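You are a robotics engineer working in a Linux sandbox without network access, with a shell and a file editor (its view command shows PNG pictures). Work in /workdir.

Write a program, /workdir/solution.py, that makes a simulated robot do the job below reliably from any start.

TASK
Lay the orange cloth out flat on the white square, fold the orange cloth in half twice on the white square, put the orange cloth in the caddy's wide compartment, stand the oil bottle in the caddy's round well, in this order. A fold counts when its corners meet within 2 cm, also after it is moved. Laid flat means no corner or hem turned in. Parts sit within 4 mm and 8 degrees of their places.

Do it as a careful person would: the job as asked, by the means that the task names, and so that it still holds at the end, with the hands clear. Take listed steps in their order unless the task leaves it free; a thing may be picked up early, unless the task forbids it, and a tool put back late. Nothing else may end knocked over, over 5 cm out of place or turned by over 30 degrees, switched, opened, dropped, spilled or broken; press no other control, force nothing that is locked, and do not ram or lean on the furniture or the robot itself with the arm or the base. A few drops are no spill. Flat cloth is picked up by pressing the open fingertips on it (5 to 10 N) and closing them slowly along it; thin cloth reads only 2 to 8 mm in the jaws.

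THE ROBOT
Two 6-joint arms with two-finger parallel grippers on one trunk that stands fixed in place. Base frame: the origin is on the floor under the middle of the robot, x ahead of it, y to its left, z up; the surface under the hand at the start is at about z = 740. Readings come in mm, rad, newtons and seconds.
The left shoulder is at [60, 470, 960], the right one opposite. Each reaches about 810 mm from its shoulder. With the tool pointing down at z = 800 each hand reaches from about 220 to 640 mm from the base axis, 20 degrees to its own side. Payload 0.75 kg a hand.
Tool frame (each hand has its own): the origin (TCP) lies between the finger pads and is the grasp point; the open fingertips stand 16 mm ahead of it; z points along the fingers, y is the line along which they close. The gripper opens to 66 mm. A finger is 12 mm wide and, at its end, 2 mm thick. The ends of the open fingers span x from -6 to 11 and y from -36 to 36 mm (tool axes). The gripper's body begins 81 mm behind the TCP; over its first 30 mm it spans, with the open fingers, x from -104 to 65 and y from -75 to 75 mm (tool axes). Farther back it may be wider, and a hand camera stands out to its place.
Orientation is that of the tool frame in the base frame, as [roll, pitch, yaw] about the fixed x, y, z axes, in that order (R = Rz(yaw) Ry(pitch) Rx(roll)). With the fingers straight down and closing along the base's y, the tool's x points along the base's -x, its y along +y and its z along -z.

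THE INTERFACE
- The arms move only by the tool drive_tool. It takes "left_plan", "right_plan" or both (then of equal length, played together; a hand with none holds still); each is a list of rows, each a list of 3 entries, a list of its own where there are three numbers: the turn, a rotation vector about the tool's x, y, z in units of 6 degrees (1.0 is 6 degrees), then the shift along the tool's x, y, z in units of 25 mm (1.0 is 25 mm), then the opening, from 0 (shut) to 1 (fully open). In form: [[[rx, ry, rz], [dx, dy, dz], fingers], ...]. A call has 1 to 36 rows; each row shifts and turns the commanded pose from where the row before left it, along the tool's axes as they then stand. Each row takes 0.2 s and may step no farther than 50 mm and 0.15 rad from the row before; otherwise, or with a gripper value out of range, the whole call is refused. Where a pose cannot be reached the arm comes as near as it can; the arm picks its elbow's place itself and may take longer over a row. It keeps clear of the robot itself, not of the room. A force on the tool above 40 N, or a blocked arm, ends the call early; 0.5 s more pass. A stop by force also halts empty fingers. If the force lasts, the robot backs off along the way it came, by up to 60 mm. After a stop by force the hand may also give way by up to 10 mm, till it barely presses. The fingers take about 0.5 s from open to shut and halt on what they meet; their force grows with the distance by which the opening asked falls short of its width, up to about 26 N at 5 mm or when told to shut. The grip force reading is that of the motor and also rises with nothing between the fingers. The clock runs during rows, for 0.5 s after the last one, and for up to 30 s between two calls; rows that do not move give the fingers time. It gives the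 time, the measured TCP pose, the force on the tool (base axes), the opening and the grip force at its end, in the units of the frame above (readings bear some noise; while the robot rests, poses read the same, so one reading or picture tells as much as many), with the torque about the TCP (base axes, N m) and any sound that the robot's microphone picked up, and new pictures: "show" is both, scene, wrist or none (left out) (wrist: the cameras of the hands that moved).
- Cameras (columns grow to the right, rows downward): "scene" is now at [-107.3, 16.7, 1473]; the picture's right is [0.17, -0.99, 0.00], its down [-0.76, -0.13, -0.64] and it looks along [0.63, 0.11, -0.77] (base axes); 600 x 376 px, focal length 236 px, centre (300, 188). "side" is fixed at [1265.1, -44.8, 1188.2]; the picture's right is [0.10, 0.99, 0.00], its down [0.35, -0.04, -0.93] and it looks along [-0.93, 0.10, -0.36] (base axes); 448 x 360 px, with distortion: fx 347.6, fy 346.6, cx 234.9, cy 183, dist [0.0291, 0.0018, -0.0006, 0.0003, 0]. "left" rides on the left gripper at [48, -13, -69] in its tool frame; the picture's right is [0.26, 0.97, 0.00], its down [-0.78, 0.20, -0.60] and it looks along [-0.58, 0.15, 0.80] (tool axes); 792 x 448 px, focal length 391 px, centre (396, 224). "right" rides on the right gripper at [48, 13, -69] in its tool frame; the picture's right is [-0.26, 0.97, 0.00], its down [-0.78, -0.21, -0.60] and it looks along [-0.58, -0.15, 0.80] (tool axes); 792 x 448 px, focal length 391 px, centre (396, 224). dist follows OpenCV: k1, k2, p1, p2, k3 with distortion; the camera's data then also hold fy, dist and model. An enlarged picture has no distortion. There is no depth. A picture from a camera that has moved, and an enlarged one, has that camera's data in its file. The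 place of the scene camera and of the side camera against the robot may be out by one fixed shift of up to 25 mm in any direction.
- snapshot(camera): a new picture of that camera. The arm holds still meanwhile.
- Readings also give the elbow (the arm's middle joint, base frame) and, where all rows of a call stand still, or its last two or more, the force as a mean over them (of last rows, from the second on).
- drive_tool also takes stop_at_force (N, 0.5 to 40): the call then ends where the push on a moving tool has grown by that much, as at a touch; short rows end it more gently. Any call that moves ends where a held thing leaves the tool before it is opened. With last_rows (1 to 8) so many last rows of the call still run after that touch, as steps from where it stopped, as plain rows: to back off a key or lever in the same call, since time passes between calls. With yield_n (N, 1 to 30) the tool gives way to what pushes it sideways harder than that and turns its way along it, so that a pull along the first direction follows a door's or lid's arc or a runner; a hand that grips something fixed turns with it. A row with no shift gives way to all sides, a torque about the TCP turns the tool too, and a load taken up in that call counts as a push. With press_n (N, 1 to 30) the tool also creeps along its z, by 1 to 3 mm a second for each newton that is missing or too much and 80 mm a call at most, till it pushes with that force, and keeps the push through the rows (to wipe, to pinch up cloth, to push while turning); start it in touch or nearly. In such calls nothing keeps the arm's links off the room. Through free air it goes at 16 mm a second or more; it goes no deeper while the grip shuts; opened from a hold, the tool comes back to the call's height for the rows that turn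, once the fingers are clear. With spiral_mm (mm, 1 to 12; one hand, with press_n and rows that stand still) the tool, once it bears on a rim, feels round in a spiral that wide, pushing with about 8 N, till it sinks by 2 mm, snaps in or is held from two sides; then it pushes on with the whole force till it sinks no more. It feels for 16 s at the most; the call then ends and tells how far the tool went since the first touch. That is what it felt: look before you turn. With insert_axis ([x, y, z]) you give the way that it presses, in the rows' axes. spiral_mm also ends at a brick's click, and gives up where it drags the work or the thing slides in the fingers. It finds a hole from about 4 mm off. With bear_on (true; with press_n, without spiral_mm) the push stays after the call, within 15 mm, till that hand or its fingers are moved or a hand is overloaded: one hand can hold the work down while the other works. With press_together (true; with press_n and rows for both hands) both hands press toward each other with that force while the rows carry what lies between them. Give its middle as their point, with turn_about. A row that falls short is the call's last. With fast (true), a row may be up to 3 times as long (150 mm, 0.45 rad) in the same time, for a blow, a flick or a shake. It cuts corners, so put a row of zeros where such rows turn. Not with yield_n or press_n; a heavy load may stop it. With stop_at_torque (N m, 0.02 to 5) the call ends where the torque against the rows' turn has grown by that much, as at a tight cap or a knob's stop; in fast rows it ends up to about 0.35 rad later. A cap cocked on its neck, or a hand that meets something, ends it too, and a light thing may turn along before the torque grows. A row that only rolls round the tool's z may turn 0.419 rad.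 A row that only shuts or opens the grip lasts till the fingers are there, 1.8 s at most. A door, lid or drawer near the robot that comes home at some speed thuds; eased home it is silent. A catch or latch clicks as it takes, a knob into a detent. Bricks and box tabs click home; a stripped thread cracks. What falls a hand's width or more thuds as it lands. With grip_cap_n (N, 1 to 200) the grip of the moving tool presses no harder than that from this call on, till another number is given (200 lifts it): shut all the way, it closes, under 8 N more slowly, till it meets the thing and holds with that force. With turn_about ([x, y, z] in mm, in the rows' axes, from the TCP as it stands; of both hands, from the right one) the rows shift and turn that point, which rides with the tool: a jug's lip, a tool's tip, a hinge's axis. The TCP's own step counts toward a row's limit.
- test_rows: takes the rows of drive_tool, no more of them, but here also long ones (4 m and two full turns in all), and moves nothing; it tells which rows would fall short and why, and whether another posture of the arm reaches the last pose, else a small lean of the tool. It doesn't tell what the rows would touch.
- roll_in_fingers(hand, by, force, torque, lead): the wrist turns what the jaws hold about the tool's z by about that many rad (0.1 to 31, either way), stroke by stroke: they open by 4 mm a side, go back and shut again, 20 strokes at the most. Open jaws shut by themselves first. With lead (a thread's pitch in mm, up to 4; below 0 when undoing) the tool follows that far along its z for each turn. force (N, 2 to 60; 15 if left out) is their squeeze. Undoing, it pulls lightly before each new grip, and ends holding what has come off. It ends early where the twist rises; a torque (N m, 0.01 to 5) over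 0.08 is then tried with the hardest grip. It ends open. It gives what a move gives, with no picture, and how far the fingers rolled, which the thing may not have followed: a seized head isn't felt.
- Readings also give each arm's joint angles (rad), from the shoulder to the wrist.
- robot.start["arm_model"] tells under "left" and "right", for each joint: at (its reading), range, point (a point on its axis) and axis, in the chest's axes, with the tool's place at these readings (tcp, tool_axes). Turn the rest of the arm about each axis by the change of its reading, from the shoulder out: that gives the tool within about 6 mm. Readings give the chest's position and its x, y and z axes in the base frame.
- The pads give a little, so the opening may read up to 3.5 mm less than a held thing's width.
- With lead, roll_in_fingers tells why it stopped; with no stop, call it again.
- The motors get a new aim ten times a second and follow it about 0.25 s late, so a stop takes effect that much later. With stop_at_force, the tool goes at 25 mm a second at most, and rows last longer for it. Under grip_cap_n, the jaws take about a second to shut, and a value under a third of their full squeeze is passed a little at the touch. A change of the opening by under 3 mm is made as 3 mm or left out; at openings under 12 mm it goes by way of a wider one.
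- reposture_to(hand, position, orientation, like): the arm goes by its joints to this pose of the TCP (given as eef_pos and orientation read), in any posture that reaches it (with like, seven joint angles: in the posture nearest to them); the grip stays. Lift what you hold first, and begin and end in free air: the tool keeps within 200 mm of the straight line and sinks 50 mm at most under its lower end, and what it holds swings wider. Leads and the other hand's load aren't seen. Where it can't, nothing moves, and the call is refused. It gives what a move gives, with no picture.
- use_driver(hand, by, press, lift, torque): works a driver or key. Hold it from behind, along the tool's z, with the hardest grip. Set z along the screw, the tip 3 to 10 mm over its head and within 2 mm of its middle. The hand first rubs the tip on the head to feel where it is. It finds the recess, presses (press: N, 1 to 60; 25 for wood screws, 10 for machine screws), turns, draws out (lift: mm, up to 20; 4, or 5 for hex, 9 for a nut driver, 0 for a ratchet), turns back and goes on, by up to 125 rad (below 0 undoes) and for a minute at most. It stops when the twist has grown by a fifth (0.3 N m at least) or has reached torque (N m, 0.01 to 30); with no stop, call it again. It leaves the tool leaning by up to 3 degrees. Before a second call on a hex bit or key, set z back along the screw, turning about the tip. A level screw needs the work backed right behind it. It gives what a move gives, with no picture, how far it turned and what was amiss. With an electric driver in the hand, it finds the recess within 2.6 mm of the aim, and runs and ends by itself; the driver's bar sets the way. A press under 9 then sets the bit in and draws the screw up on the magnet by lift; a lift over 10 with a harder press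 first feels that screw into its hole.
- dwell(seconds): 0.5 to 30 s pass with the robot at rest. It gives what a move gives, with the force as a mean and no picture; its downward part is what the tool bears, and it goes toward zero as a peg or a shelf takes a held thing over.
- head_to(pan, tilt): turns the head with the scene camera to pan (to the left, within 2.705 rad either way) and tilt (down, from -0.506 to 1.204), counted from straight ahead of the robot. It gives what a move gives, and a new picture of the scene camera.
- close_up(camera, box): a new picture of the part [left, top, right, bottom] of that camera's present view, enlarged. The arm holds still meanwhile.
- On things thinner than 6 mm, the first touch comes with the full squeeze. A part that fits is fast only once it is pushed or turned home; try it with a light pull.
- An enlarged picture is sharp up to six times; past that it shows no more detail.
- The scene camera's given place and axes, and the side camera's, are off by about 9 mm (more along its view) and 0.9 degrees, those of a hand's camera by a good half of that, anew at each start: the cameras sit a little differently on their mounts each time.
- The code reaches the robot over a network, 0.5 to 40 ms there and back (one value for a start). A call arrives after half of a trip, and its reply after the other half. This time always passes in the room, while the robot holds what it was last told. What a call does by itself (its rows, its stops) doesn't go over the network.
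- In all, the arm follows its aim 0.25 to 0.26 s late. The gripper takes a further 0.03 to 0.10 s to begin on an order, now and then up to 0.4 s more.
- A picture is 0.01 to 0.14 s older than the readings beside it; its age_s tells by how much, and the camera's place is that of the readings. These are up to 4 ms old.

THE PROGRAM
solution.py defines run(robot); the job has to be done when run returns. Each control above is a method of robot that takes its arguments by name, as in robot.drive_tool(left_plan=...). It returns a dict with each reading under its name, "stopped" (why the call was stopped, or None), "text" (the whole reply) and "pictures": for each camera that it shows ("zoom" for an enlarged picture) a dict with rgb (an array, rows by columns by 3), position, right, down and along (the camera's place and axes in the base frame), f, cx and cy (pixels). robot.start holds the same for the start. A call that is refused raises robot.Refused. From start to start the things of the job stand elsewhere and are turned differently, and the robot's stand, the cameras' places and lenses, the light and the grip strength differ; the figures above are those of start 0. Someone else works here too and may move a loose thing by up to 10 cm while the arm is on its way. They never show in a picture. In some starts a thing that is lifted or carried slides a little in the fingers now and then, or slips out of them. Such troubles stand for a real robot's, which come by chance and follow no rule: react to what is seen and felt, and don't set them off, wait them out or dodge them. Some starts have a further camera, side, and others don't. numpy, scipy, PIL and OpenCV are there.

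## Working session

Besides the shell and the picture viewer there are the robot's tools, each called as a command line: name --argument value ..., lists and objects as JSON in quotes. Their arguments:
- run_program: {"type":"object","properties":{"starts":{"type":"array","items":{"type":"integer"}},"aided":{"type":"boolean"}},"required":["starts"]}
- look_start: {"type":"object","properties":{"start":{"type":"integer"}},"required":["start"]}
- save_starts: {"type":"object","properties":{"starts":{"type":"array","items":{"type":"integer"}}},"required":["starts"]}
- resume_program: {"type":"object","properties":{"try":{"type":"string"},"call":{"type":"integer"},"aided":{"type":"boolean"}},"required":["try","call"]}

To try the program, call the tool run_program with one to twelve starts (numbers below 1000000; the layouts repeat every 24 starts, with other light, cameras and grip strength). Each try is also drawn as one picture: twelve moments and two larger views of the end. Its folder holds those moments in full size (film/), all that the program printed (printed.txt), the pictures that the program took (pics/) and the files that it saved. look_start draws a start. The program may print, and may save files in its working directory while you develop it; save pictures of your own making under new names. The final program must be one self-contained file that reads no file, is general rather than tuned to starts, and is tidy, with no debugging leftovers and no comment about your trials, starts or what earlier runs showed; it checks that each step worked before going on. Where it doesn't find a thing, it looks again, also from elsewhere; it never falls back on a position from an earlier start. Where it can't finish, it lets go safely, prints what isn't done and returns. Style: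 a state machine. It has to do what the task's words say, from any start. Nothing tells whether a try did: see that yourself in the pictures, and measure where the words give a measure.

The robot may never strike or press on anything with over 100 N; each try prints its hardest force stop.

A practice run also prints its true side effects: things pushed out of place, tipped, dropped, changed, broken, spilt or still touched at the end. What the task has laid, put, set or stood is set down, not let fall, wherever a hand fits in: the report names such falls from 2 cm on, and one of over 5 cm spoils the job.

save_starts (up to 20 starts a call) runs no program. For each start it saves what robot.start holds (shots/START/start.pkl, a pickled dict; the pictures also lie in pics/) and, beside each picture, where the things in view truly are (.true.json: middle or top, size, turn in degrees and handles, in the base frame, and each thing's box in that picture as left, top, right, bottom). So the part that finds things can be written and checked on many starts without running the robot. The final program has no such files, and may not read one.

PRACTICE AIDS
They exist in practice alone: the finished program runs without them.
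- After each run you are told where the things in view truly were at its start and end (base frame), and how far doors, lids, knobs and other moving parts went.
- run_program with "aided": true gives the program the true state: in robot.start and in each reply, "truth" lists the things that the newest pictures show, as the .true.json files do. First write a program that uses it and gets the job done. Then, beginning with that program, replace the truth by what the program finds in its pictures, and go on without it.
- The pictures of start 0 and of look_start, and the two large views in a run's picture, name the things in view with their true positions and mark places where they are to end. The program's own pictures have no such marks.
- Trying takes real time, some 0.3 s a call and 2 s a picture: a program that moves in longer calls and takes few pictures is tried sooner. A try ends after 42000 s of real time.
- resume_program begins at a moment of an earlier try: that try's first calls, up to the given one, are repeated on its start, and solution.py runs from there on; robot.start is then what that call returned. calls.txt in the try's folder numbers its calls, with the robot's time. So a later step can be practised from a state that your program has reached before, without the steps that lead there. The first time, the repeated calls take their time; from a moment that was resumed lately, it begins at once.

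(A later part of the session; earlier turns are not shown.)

View /workdir/pics/m228.png

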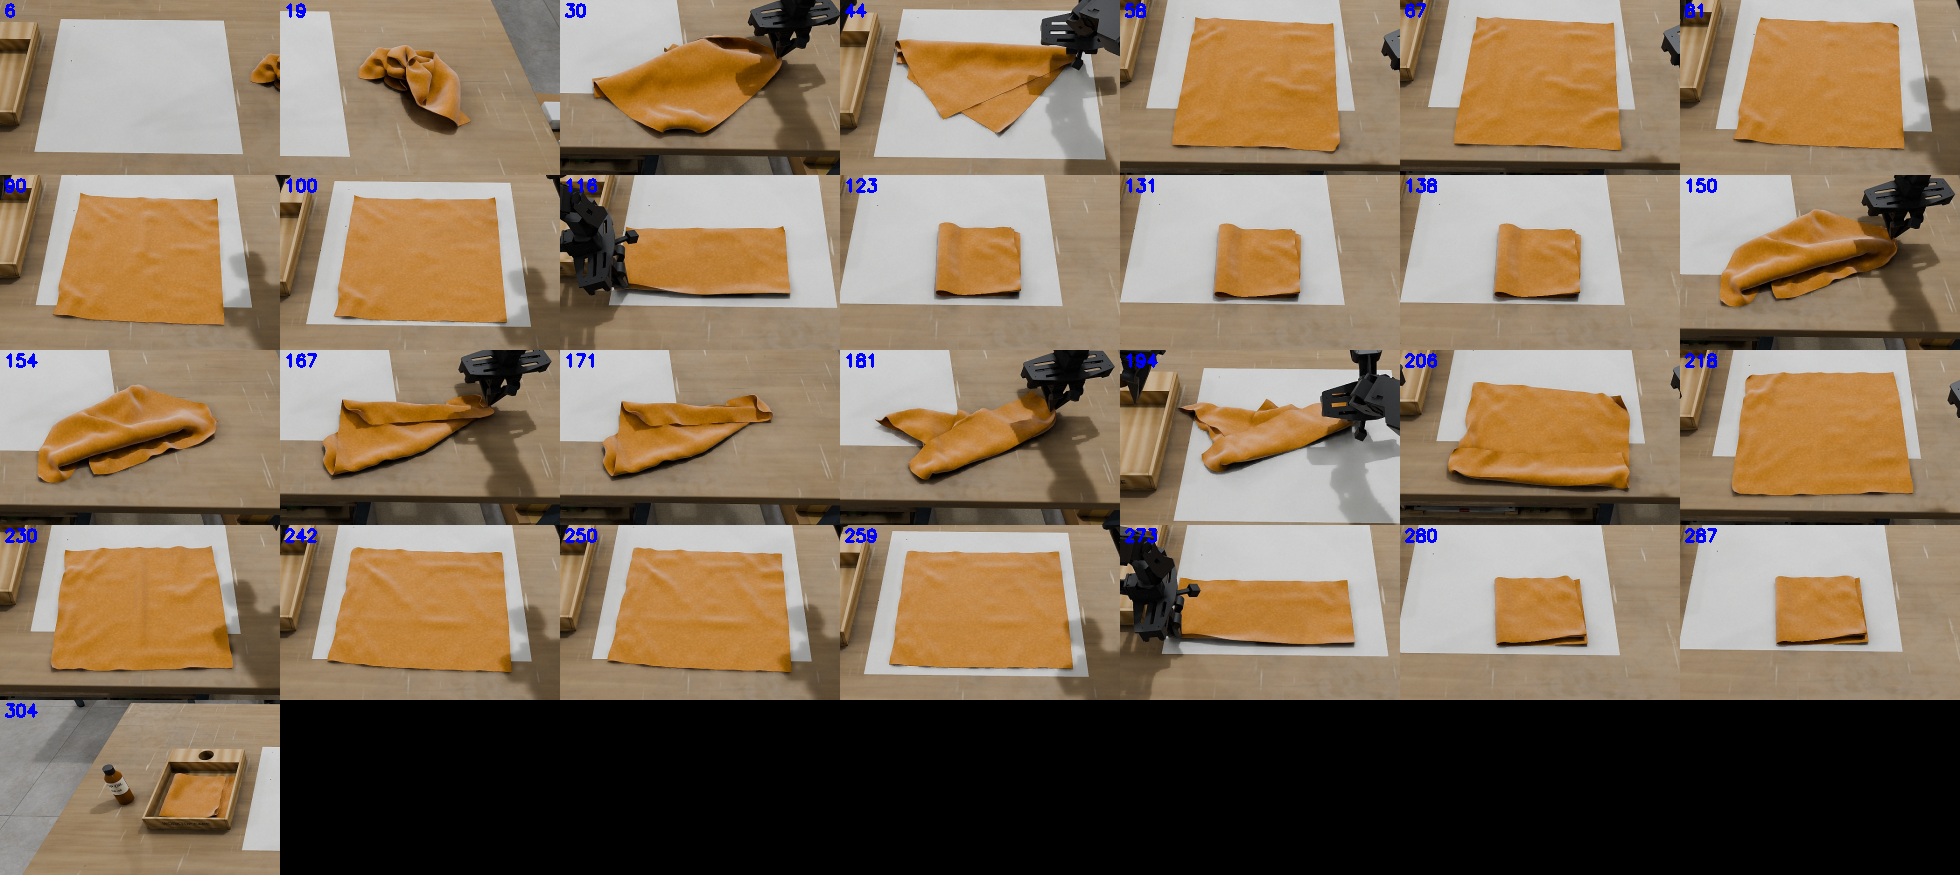

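View /workdir/pics/m234.png

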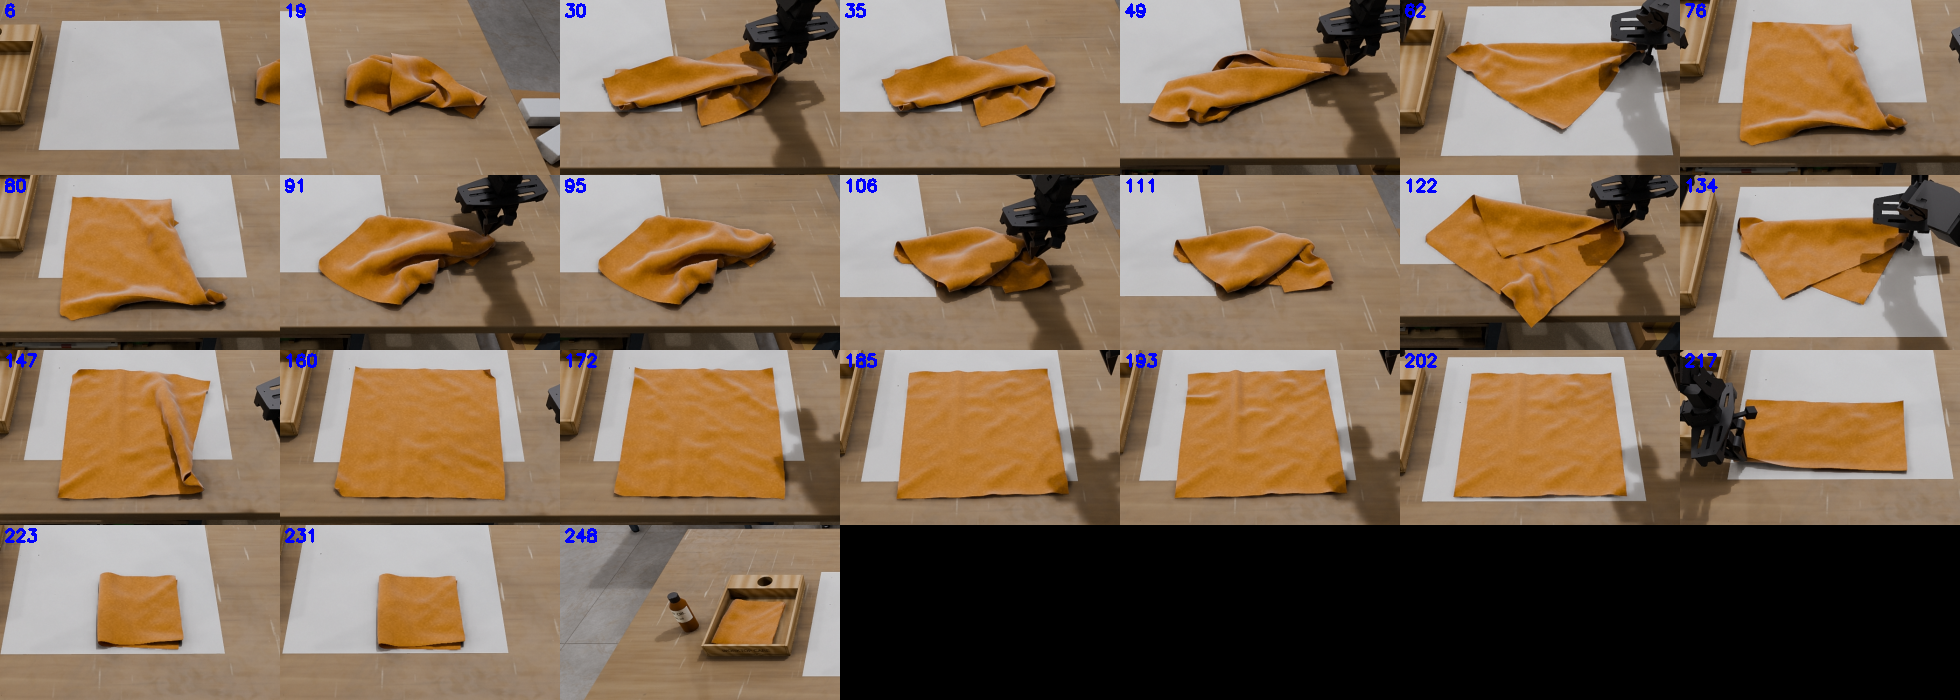

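View /workdir/pics/m237.png

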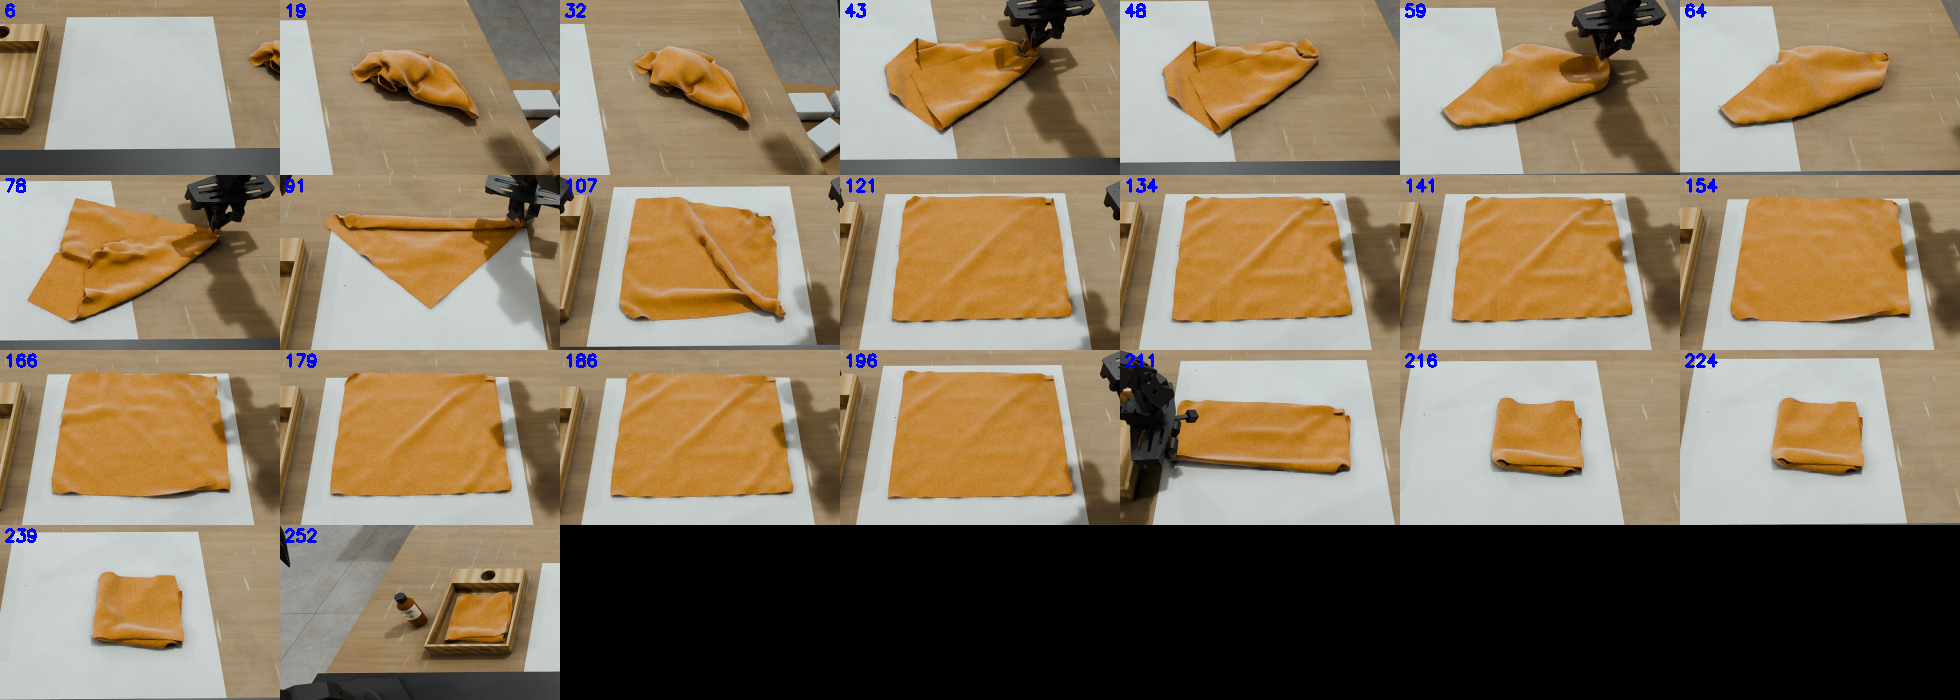

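View /workdir/pics/m239.png

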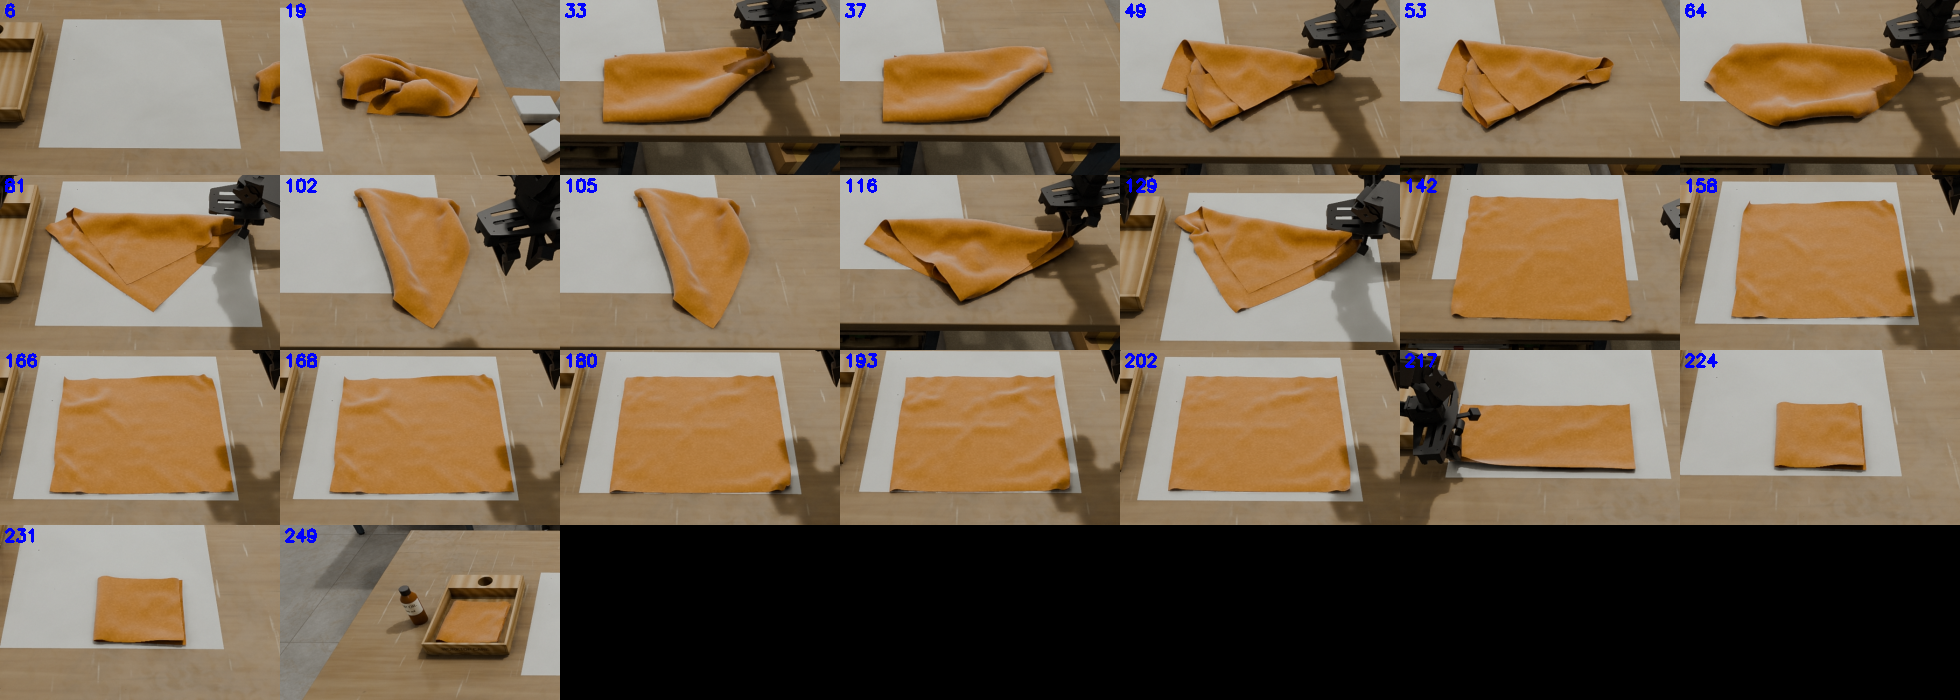

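```bash
cd /workdir && cat final.sh build.sh && wc -l src/*.py | tail -80 && grep -n "^def \|^class \|^    def " solution.py
```

```text
#!/bin/sh
cd /workdir; cat src/base.py src/vision.py src/cloth.py src/things.py src/handling.py src/grip.py src/job_look.py src/job_flat.py src/job_fold.py src/job_bottle.py src/main.py > solution.py; python3 -m py_compile solution.py
#!/bin/sh
cd /workdir; cat src/base.py src/vision.py src/cloth.py src/things.py src/handling.py src/grip.py src/job_look.py src/job_flat.py src/job_fold.py src/job_bottle.py src/exp_common.py src/e4.py "$@" > solution.py; python3 -m py_compile solution.py
   336 src/base.py
   247 src/cloth.py
    19 src/e1.py
    36 src/e2.py
    80 src/e3.py
   102 src/e4.py
    25 src/exp_common.py
    53 src/grip.py
   344 src/handling.py
   120 src/job_bottle.py
   280 src/job_flat.py
   147 src/job_fold.py
   180 src/job_look.py
     4 src/main.py
    51 src/r10.py
    33 src/r11.py
    22 src/r12.py
    19 src/r13.py
    33 src/r14.py
    11 src/r15.py
     7 src/r16.py
     2 src/r17.py
    21 src/r18.py
     2 src/r19.py
     2 src/r20.py
     7 src/r21.py
     6 src/r22.py
    14 src/r23.py
    13 src/r24.py
    20 src/r25.py
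    41 src/r26.py
    14 src/r27.py
    21 src/r28.py
     5 src/r29.py
    63 src/r3.py
    15 src/r30.py
     8 src/r31.py
     6 src/r32.py
     6 src/r33.py
    10 src/r34.py
    26 src/r35.py
    25 src/r36.py
    10 src/r37.py
     8 src/r38.py
     5 src/r39.py
    85 src/r4.py
    15 src/r40.py
    24 src/r41.py
    23 src/r42.py
    36 src/r43.py
    19 src/r44.py
    24 src/r45.py
    17 src/r46.py
    19 src/r47.py
     7 src/r48.py
    11 src/r49.py
    47 src/r5.py
    31 src/r6.py
    72 src/r7.py
    24 src/r8.py
    18 src/r9.py
    40 src/stack.py
    99 src/things.py
   234 src/vision.py
   141 src/x1.py
    11 src/x2.py
    49 src/x3.py
    57 src/x4.py
    55 src/x5.py
  3657 total
46:def norm(v):
50:def unit(v):
54:def heading(angle):
58:def bearing(v):
62:def wrapped(angle, period=2 * np.pi):
66:def cross2(a, b):
70:def turned(points, angle):
75:def raised(points, z):
80:def rectangle(middle, size, yaw=0.0):
84:def spin(vector):
88:def attitude(yaw=0.0, tilt=0.0):
95:def radial(hand, point):
99:def extension(hand, tip, axes):
106:def joint_lines(hand, tip, axes):
118:def wrist_bend(hand, tip, axes):
125:def wrist_roll(hand, tip, axes):
131:def swing_and_twist(hand, before, after, go_round):
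145:def displaced(lines, offsets, tip, axes):
153:def within_reach(hand, tip, axes):
168:def lean_from(partner, place, yaw):
176:def level_attitude(hand, tip, yaw, partner=None):
190:def joint_turns(lines, before, after):
197:def levers(lines, place):
202:def joint_lag(lines, tip, axes, trend, push):
208:class Arms:
211:    def __init__(self, robot):
221:    def take_over(self, hand):
239:    def command(self, hand, pose, trend, push):
244:    def reading(self, hand):
248:    def pose(self, hand):
252:    def aim(self, hand):
255:    def miss(self, hand):
258:    def width(self, hand):
261:    def rows(self, hand, track):
283:    def play(self, tracks, through_slips=True, **options):
310:    def move(self, paths, speed=220.0, push=0.0, go_round=True, **options):
335:    def rest(self, hands, rows=1, **options):
341:class View:
344:    def __init__(self, picture):
353:    def placed(self, position, axes):
358:    def project(self, points):
362:    def rays(self, pixels):
366:    def on_plane(self, pixels, z):
370:    def inside(self, pixels, margin=0):
373:    def clear_of_stand(self, pixels):
376:    def region(self, corners):
387:def sample(image, pixels):
392:def warmth(rgb):
396:def square_rim(view, middle, slack=90.0, z=TABLE):
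430:def rim_misfit(view, pixels, middle, yaw, z=TABLE):
440:def rough_square(view):
456:def finger_corners(views):
475:def robust_fit(misfit, spread, start=None, scales=(20.0, 3.0, 0.7)):
486:class Eyes:
492:    def __init__(self, robot, arms):
497:    def turn_head(self, pan, tilt):
501:    def close_up(self, camera, whole, points):
509:    def scene(self, points):
512:    def raw_wrist(self, hand):
520:    def mounted(local, mount):
523:    def true_wrist(self, shot, errors):
529:    def wrist(self, hand):
532:    def calibrate(self, middle, scene, shots):
575:def fitted_line(points):
580:def crossing(first, second, least=0.5):
586:class Outline:
591:    def __init__(self, points):
604:    def depth(self, point):
608:    def edge_from(self, index, way):
621:    def find_tips(self):
638:    def corner_near(self, place):
644:    def hem_end(self, corner, other):
652:    def cut_at(self, corner, inward):
660:    def farthest(self, scores):
667:class Sheet:
670:    def __init__(self, outline):
697:class Tip:
700:    def __init__(self, place, inward, angle=2.4, runs=(0, 0), bluntness=10.0):
708:def corner_odds(view, outline, tip):
725:def orange_outline(view, square):
761:def rumpled(view, corner, yaw, floor):
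769:class Stack:
774:    def __init__(self, view, corner, yaw, floor):
785:    def hems(self, zone):
791:    def spread(self, points):
796:    def corner_spread(self):
809:    def hem_spread(self):
822:def arc(radius, z, middle, width, count=16):
827:def edge_contrast(view, image, edge, places, gap):
833:def best_place(score, around, reach):
844:def find_well(view, around, reach):
849:    def score(places, gap):
857:def caddy_yaw(view, well):
862:    def contrast(yaw):
876:def covered_floor(view, well, yaw):
881:    def redness(offset, size, z):
889:def greyness(view):
895:def cap_edge(away, foot):
901:def find_bottle(view, around, reach, foot=TABLE, with_body=True):
906:    def body(d):
909:    def score(places, gap):
927:class Pinch:
933:    def __init__(self, hand, outer, inward, opening, centred=False, partner=None, floor=TABLE):
949:    def at_tip(cls, hand, tip, partner=None, opening=30.0):
954:    def along_hem(cls, hand, place, along, inside, inset, opening, centred=False):
963:    def touch(self):
968:    def face_about(self):
973:    def rolled(self, angle):
977:    def widen(self, more):
983:def leant(axes, toward, angle):
988:def leaning(hand, tip, upright, toward, angle):
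997:def touch_height(axes, floor=TABLE):
1001:class Handler:
1004:    def __init__(self, arms):
1008:    def holds(self, *hands):
1011:    def hover(self, spots):
1022:    def press_on(self, spots):
1029:    def shut_on(self, pinches):
1040:    def pinch(self, pinches):
1063:    def let_go(self, hands, sweep=(0.0, 0.0), floor=TABLE):
1079:    def drag(self, strokes):
1101:    def stroke(self, pinches, steps):
1118:    def smooth(self, pinches):
1122:    def slip_off(self, hands):
1133:    def trail(length, travel, slack, last=6.0):
1138:    def lay_kite(self, start, end):
1149:    def put_down(self, paths, speed=200.0):
1153:    def lay(self, start, end, length, span, ease=16.0, slack=20.0, by_corners=False):
1200:    def regrip(self, yaw, tilt):
1206:    def fan(self, target):
1237:    def scoop(self, place, inward, depth, rise):
1263:class BottleGrip:
1270:    def __init__(self, foot, tilt, well_error, view, pose):
1276:    def foot(self, tip, axes):
1279:    def pose(self, foot, lean):
1283:    def moved(self, slide, shift, swing):
1289:    def labels(self, view, pose, motions, blur):
1300:    def follow(self, view, pose):
1327:class Job:
1333:    def __init__(self, robot):
1347:    def run(self):
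1364:    def spend(self, what, most):
1369:    def begin_anew(self):
1373:    def free_hands(self):
1379:    def start_over(self):
1387:    def park(self, hands=HANDS, wide=True):
1404:    def step_aside(self):
1411:    def find_square(self):
1423:    def shots_around(self, middle):
1438:    def see_cloth(self):
1449:    def look_down(self, hand, place, back, z, tilt):
1459:    def look_beside(self, hand, corner, yaw, floor, back, height):
1467:    def caddy_views(self):
1477:    def see_caddy(self):
1482:    def note_caddy(self, view):
1488:    def find_caddy(self):
1491:    def on_table(self, pinch):
1497:    def survey(self):
1526:    def lies_spread(self):
1531:    def lies_open(self, slack):
1537:    def lies_on_square(self):
1540:    def flat_place(self):
1544:    def corner_pinches(self, sheet, pair, insets, opening):
1553:    def smooth_corners(self):
1563:    def slide_to(self, place):
1577:    def tug(self):
1580:    def take_tip(self):
1599:    def draw_out(self, pinch):
1602:    def miss_tip(self):
1607:    def lay_kite(self):
1615:    def search_cloth(self):
1632:    def fetch(self):
1641:    def bring(self, pinch, height):
1651:    def drop_anchor(self):
1656:    def take_tail(self):
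1687:    def take_apex(self):
1704:    def take_hem(self):
1742:    def held_span(self):
1747:    def farthest(self, reach, y):
1752:    def lay_toward(self):
1756:    def lay_away(self):
1762:    def lay_open(self, start, end):
1777:    def fold_once(self):
1806:    def fold_twice(self):
1823:    def pat_corner(self):
1835:    def check_quarter(self):
1844:    def judge_fold(self, spread, is_rumpled):
1850:    def check_corners(self):
1861:    def shake_out(self):
1870:    def take_spine(self):
1885:    def stow_cloth(self):
1901:    def check_stowed(self):
1912:    def check_layers(self):
1924:    def see_bottle(self):
1933:    def take_bottle(self):
1956:    def holds_bottle(self):
1959:    def move_bottle(self, feet, speed):
1964:    def watch_grip(self):
1969:    def beside_caddy(self, foot):
1974:    def carry_bottle(self):
1993:    def insert_bottle(self):
2020:    def leave_bottle(self):
2035:    def check_bottle(self):
2043:def run(robot):
```

```bash
cd /workdir && sed -n 1,45p solution.py && cat src/cloth.py
```

```text
"""Lay a cloth flat, fold it twice, put it in a caddy and stand a bottle in the caddy's well.

Lengths are in mm and angles in rad, in the base frame. A pose is (tip, axes): the point between
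the fingertips and the tool's axes as columns.
"""
import collections
import copy
import itertools
import re

import cv2
import numpy as np
from scipy import ndimage, optimize
from scipy.spatial.transform import Rotation

HANDS = ("left", "right")
SIDE = {"left": 1.0, "right": -1.0}
OTHER = {"left": "right", "right": "left"}
SHOULDER = {hand: np.array([60.0, 470.0 * SIDE[hand], 960.0]) for hand in HANDS}
UPPER_ARM, FOREARM, WRIST_TO_TIP, TCP_TO_TIP = 305.9, 300.0, 216.0, 16.0
WRIST_REACH, TIP_REACH = 586.0, 772.0
LOWEST_ELBOW = (302.0, 47.0)
FRICTION = np.array([1.5, 3.3, 5.9, 3.2, 2.8, 3.1]) / 1000
LOADED_FRICTION = np.array([0.0, 9.7, 0.0, 0.0, 0.0, 0.0]) / 1000
SAG = np.array([0.0, 20.2, 12.9, 0.0, 0.0, 0.0]) / 1000
COMPLIANCE = np.array([0.0, 2.2, 3.0, 0.0, 12.0, 0.0]) / 1e6  # rad per N mm
REVERSAL = np.array([1.0, 3.0, 3.0, 3.0, 3.0, 3.0]) / 1000
FULL_OPEN = 66.0
FINGER_CORNERS = np.array([[8.3, -33.8, 0.0], [8.3, 33.8, 0.0]])
STAND_FRONT, STAND_TOP = 208.0, 833.0
UP = np.array([0.0, 0.0, 1.0])

TABLE = 740.0
TABLE_FRONT, TABLE_RIGHT = 300.0, 550.0  # from the middle of the white square
SQUARE = 380.0
CLOTH = 300.0
CADDY_TOP, CADDY_FLOOR = TABLE + 40.0, TABLE + 6.0
COMPARTMENT = np.array([196.0, 190.0])
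STOWED_CORNER = np.array([72.0, -66.0])  # where the folded cloth's corners come to lie, from the compartment's middle
WELL, WELL_TO_COMPARTMENT = 41.5, 126.5
BOTTLE, BOTTLE_HEIGHT, CAP, CAP_HEIGHT = 40.0, 114.0, 23.5, 16.0


# ---------------------------------------------------------------- geometry



# ---------------------------------------------------------------- the cloth's outline

def fitted_line(points):
    direction, point = cv2.fitLine(points.astype(np.float32), cv2.DIST_HUBER, 2, 0.01, 0.01).reshape(2, 2).astype(float)
    return point, direction


def crossing(first, second, least=0.5):
    """Where two lines (point, direction) cross, or None if they are nearly parallel."""
    (p, a), (q, b) = first, second
    return p + a * cross2(q - p, b) / cross2(a, b) if abs(cross2(a, b)) > least else None


class Outline:
    """The cloth's silhouette on the table, counter-clockwise in steps of 2 mm, with its tips."""

    STEP = 2.0

    def __init__(self, points):
        if np.sum(cross2(points, np.roll(points, -1, 0))) < 0:
            points = points[::-1]
        closed = np.vstack([points, points[:1]])
        run = np.concatenate([[0], np.cumsum(np.linalg.norm(np.diff(closed, axis=0), axis=1))])
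        marks = np.arange(0, run[-1], self.STEP)
        self.points = np.column_stack([np.interp(marks, run, closed[:, k]) for k in (0, 1)])
        self.contour = self.points.astype(np.float32)
        moments = cv2.moments(self.contour)
        self.area = moments["m00"]
        self.middle = np.array([moments["m10"], moments["m01"]]) / max(self.area, 1.0)
        self.tips = self.find_tips()

    def depth(self, point):
        """How far inside the outline a point lies."""
        return cv2.pointPolygonTest(self.contour, (float(point[0]), float(point[1])), True)

    def edge_from(self, index, way):
        """A point on the edge that leaves this place, the edge's direction and how far it runs straight."""
        ahead = self.points[(index + way * np.arange(min(170, len(self.points) // 2))) % len(self.points)]
        run = 10
        while run < len(ahead) - 1:
            chord = unit(ahead[run + 1] - ahead[2])
            if np.abs(cross2(ahead[2:run + 1] - ahead[2], chord)).max() > 2.5 + 0.02 * run:
                break
            run += 1
        part = ahead[3:int(np.clip(0.7 * run, 10, 25))]
        direction = np.linalg.svd(part - part.mean(0))[2][0]
        return part.mean(0), direction * np.sign(direction @ (part[-1] - part[0])), run * self.STEP

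    def find_tips(self):
        if len(self.points) < 60:
            return []
        before, after = self.points - np.roll(self.points, 8, 0), np.roll(self.points, -8, 0) - self.points
        bend = np.arctan2(cross2(before, after), np.sum(before * after, 1))
        bend = ndimage.gaussian_filter1d(bend, 1.0, mode="wrap")
        tips = []
        for index in np.flatnonzero((bend == ndimage.maximum_filter1d(bend, 13, mode="wrap")) & (bend > 0.4)):
            (p, a, run_a), (q, b, run_b) = self.edge_from(index, 1), self.edge_from(index, -1)
            angle = np.arctan2(cross2(a, b), a @ b) % (2 * np.pi)
            place = self.points[index]
            if 0.3 < angle < 2.6:
                meeting = p + a * cross2(q - p, b) / cross2(a, b)
                place = place + (meeting - place) * min(1.0, 4.0 / (norm(meeting - place) + 1e-9))
                tips.append(Tip(place, turned(a, angle / 2), angle, (run_a, run_b), norm(meeting - self.points[index])))
        return tips

    def corner_near(self, place):
        """Where the edges beside a corner would meet if nothing were turned in."""
        index = int(np.argmin(np.linalg.norm(self.points - place, axis=1)))
        corner = crossing(*(fitted_line(self.points[(index + way * np.arange(15, 45)) % len(self.points)]) for way in (1, -1)))
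        return corner if corner is not None and norm(corner - place) < 25 else place

    def hem_end(self, corner, other):
        """A corner by the nearest bit of the hem that runs across to the other one: what stands up looks farther away."""
        along = unit(other - corner)
        ahead = turned(along, -np.sign(along[1]) * np.pi / 2)
        run, beside = (self.points - corner) @ along, (self.points - corner) @ ahead
        close = (run > 5) & (run < 25) & (np.abs(beside) < 25)
        return corner + ahead * np.percentile(beside[close], 12) if close.any() else corner

    def cut_at(self, corner, inward):
        """How deep a corner is cut off: by the gap to where it should be, and by how blunt it is."""
        near = self.points[np.linalg.norm(self.points - corner, axis=1) < 90] - corner
        if len(near) < 5:
            return 90.0, 90.0
        along, across = near @ inward, cross2(inward, near)
        return along.min(), np.ptp(across[along < along.min() + 7]) / 2 - 6

    def farthest(self, scores):
        """The tip at the point with the highest score, or a blunt stand-in for one."""
        place = self.points[np.argmax(scores)]
        near = [tip for tip in self.tips if norm(tip.place - place) < 14]
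        return max(near, key=lambda tip: tip.cornerness) if near else Tip(place, unit(self.middle - place))


class Sheet:
    """An outline taken as four-sided. Corners run near right, far right, far left, near left."""

    def __init__(self, outline):
        points = outline.points
        box = cv2.boxPoints(cv2.minAreaRect(outline.contour))
        yaw = wrapped(bearing(box[1] - box[0]), np.pi / 2)
        scores = [points @ heading(yaw + (k - 1.5) * np.pi / 2) for k in range(4)]
        self.tips = [outline.farthest(score) for score in scores]
        ends = [int(np.argmax(score)) for score in scores]
        lines, self.waviness = [], []
        for first, last in zip(ends, ends[1:] + ends[:1]):
            side = np.roll(points, -first, 0)[:max((last - first) % len(points), 6)]
            side = side[len(side) // 6:-(len(side) // 6)]
            lines.append(fitted_line(side))
            self.waviness.append(float(np.abs(cross2(side - lines[-1][0], lines[-1][1])).max()))
        frame = [crossing(line, before) for line, before in zip(lines, lines[-1:] + lines[:-1])]
        frame = np.array([points[end] if corner is None else corner for corner, end in zip(frame, ends)])
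        self.fill = outline.area / max(cv2.contourArea(frame.astype(np.float32)), 1.0)
        self.corners = np.array([outline.corner_near(corner) for corner in frame])
        edges = np.roll(self.corners, -1, 0) - self.corners
        self.sides = np.linalg.norm(edges, axis=1)
        self.inward = [unit(unit(ahead) - unit(behind)) for ahead, behind in zip(edges, np.roll(edges, 1, 0))]
        self.skews = np.abs(np.sum(edges * np.roll(edges, 1, 0), 1)) / (self.sides * np.roll(self.sides, 1) + 1e-9)
        self.gaps, bluntness = np.array([outline.cut_at(*pair) for pair in zip(self.corners, self.inward)]).T
        self.cuts = np.maximum(bluntness, self.gaps - 3.5)
        self.middle = self.corners.mean(0)
        self.yaw = bearing(edges[0] - edges[2] + turned(edges[1] - edges[3], -np.pi / 2))


class Tip:
    """A convex bend of the outline."""

    def __init__(self, place, inward, angle=2.4, runs=(0, 0), bluntness=10.0):
        self.place, self.inward, self.angle = place, inward, angle
        # Where a fold crosses a hem the outline is obtuse, so a sharper tip is likely one of the cloth's corners.
        self.cornerness = float(np.interp(np.degrees(angle), [20, 45, 80, 96, 110], [0.5, 0.75, 1.0, 1.0, 0.05])
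                                * np.interp(min(runs), [20, 45], [0.6, 1.0])
                                * np.interp(bluntness * np.sin(angle / 2), [3, 10], [1.0, 0.5]))


def corner_odds(view, outline, tip):
    """The log odds that a tip of crumpled cloth is a corner: it is sharp, sticks out and lies too flat to cast a shadow.

    Tips on the far side are often just the crests of folds.
    """
    light = np.log(view.rgb[..., 0] + 6)
    beside = np.array([tip.place + run * turned(tip.inward, way * tip.angle / 2)
                       + 3.5 * turned(tip.inward, way * (tip.angle + np.pi) / 2)
                       for run in range(2, 26, 2) for way in (1, -1)])
    close, clear = (sample(light, view.project(raised(points, TABLE)))
                    for points in (beside, beside + 1.2 * (beside - tip.place - 10 * tip.inward)))
    shadow = np.clip(np.median(clear) - np.percentile(close, 20), 0.0, 0.6)
    prominence = norm(tip.place - outline.middle) / np.linalg.norm(outline.points - outline.middle, axis=1).max()
    return (1.75 * prominence + tip.inward @ [1.6, -1.0] - 5.7 * max(tip.angle - 1.66, 0.0)
            + 0.57 * outline.depth(tip.place) - 3.2 * shadow)


def orange_outline(view, square):
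    """The largest orange patch on the table to the right of the caddy, or None."""
    rgb, z = cv2.GaussianBlur(view.rgb, (0, 0), 0.7), TABLE + 1.5
    pixels = np.stack(np.indices(rgb.shape[:2])[::-1], -1)
    offset = view.on_plane(pixels, z) - square
    table = np.all((offset > [-TABLE_FRONT - 12, -TABLE_RIGHT - 5]) & (offset < [380, SQUARE / 2 + 28]), -1)
    logs = np.log(rgb + 6)
    red, yellow, light = logs[..., 0] - logs[..., 1], logs[..., 0] - logs[..., 2], logs[..., 0]
    from_square = np.abs(offset).max(-1) - SQUARE / 2
    bare = table & (from_square > 10) & view.clear_of_stand(pixels)
    if bare.sum() < 500:
        return None
    bare &= np.abs(yellow - np.percentile(yellow[bare], 35)) < 0.12
    red, yellow, light = (value - np.median(value[bare]) for value in (red, yellow, light))
    orange = np.maximum(red / 0.075, yellow / 0.26)
    core = table & (orange > 1.3) & (light > -0.3)
    if core.sum() < 100:
        return None
    shadow = np.interp(-light, [0.15, 0.5, 1.0], [0.0, 1.8, 4.0])
    level = np.median(orange[core])
    mask = table & (orange > np.where(from_square < -2, 0.12 * level - 0.3 + 0.5 * shadow, min(1.0, 0.38 * level) + shadow))
    mask = cv2.morphologyEx(mask.astype(np.uint8), cv2.MORPH_CLOSE, np.ones((3, 3)))
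    labels, count = ndimage.label(cv2.morphologyEx(mask, cv2.MORPH_OPEN, np.ones((2, 2)), anchor=(0, 0)))
    if not count:
        return None
    patch = labels == 1 + np.argmax(np.bincount(labels[core], minlength=count + 1)[1:])
    patch = (ndimage.binary_dilation(patch, iterations=2) & (mask > 0)).astype(np.uint8)
    patch = cv2.morphologyEx(patch, cv2.MORPH_CLOSE, cv2.getStructuringElement(cv2.MORPH_ELLIPSE, (13, 13)))
    contour = max(cv2.findContours(patch, cv2.RETR_EXTERNAL, cv2.CHAIN_APPROX_NONE)[0], key=len)
    points = view.on_plane(ndimage.gaussian_filter1d(contour[:, 0].astype(float), 1.0, axis=0, mode="wrap"), z)
    if len(points) < 60:
        return None
    outline = Outline(points)
    return outline if outline.area > 0.08 * CLOTH ** 2 else None


def rumpled(view, corner, yaw, floor):
    """Whether a folded cloth shows a sharp edge on top, well inside its open corner: a flap turned back, or a ridge."""
    grid = np.stack(np.meshgrid(np.arange(25.0, 116.0), np.arange(25.0, 104.0), indexing="ij"), -1)
    pixels = view.project(raised(corner + turned(grid * [-1, 1], yaw), floor + 6))
    edges = ndimage.gaussian_gradient_magnitude(np.log(sample(view.rgb.sum(-1), pixels) + 30), 1.0)
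    return np.percentile(edges[4:-4, 4:-4], 99.3) > 0.06


class Stack:
    """The open corner of a folded cloth, seen from its open side, where each hem shows as a dark line."""

    HEIGHT = 7.0

    def __init__(self, view, corner, yaw, floor):
        self.grid = np.stack(np.meshgrid(np.arange(-30, 45, 0.25), np.arange(-30, 60, 0.25), indexing="ij"), -1)
        pixels = view.project(raised(corner + turned(self.grid * [-1, 1], yaw), floor + 4))
        self.rgb = np.stack([sample(channel, pixels) for channel in cv2.split(cv2.GaussianBlur(view.rgb, (0, 0), 1.2))], -1)
        self.in_view = view.inside(pixels)
        if floor == CADDY_FLOOR:
            aside = (view.on_plane(pixels, CADDY_TOP) - corner) @ heading(yaw + np.pi / 2)
            self.in_view &= aside + STOWED_CORNER[1] > -COMPARTMENT[1] / 2
        sight = raised(corner, floor) - view.position
        self.parallax = self.HEIGHT * norm(sight[:2]) / -sight[2]

    def hems(self, zone):
        light = ndimage.gaussian_filter(np.log(self.rgb.sum(-1) + 30), (2.0, 1.0))
        labels, _ = ndimage.label((ndimage.correlate1d(light, [-1, 0, 0, 0, 1], 1) > 0.17) & zone & self.in_view)
        lines = [self.grid[box][labels[box] == index] for index, box in enumerate(ndimage.find_objects(labels), 1)]
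        return [line for line in lines if np.ptp(line[:, 0]) > 7]

    def spread(self, points):
        """How far apart points of the picture lie in space, if the inner ones are on top."""
        return max((norm([a[0] - b[0], max(abs(a[1] - b[1]) - self.parallax, 0.0), self.HEIGHT])
                    for a in points for b in points), default=0.0)

    def corner_spread(self):
        """On white, the outermost corners come from the silhouette, the top one from the end of the innermost hem."""
        warm = warmth(self.rgb)
        white, orange = np.median(warm[:40, 40:]), np.median(warm[200:, 240:])
        cloth = ndimage.binary_opening(warm > white + 0.4 * (orange - white), iterations=2) & self.in_view
        labels, count = ndimage.label(ndimage.binary_closing(np.pad(cloth, 8, "edge"), iterations=6)[8:-8, 8:-8])
        if orange < white + 0.1 or not count:
            return self.hem_spread()
        cloth = labels == 1 + np.argmax(np.bincount(labels.ravel())[1:])
        points = [self.grid[cloth][np.argmin(self.grid[cloth] @ heading(angle))] for angle in (0.3, np.pi / 2 - 0.3)]
        ends = [hem[hem[:, 0] < hem[0, 0] + 3].max(0) - [3, 0] for hem in self.hems(cloth) if hem[0, 0] < points[0][0] + 25]
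        return self.spread(points + sorted(ends, key=lambda end: end[1])[-1:])

    def hem_spread(self):
        """Wood is too like the cloth for a silhouette; there the hems show a layer that has slid, or the cloth at the wall."""
        zone = (np.abs(self.grid[..., 0] - 13) < 15) & (self.grid[..., 1] < 42) & self.in_view
        hems = [np.median(hem[:, 1]) for hem in self.hems(zone) if hem[-1, 0] > 24]
        wall = self.grid[zone][:, 1].min(initial=42.0)
        red = np.log((self.rgb[..., 0] + 6) / (self.rgb[..., 1] + 6))
        if hems and np.median(red[zone & (self.grid[..., 1] < wall + 8)]) > 0.9 * np.median(red[200:, 240:]):
            hems.append(wall)
        return self.spread([(0.0, hem) for hem in hems])
```

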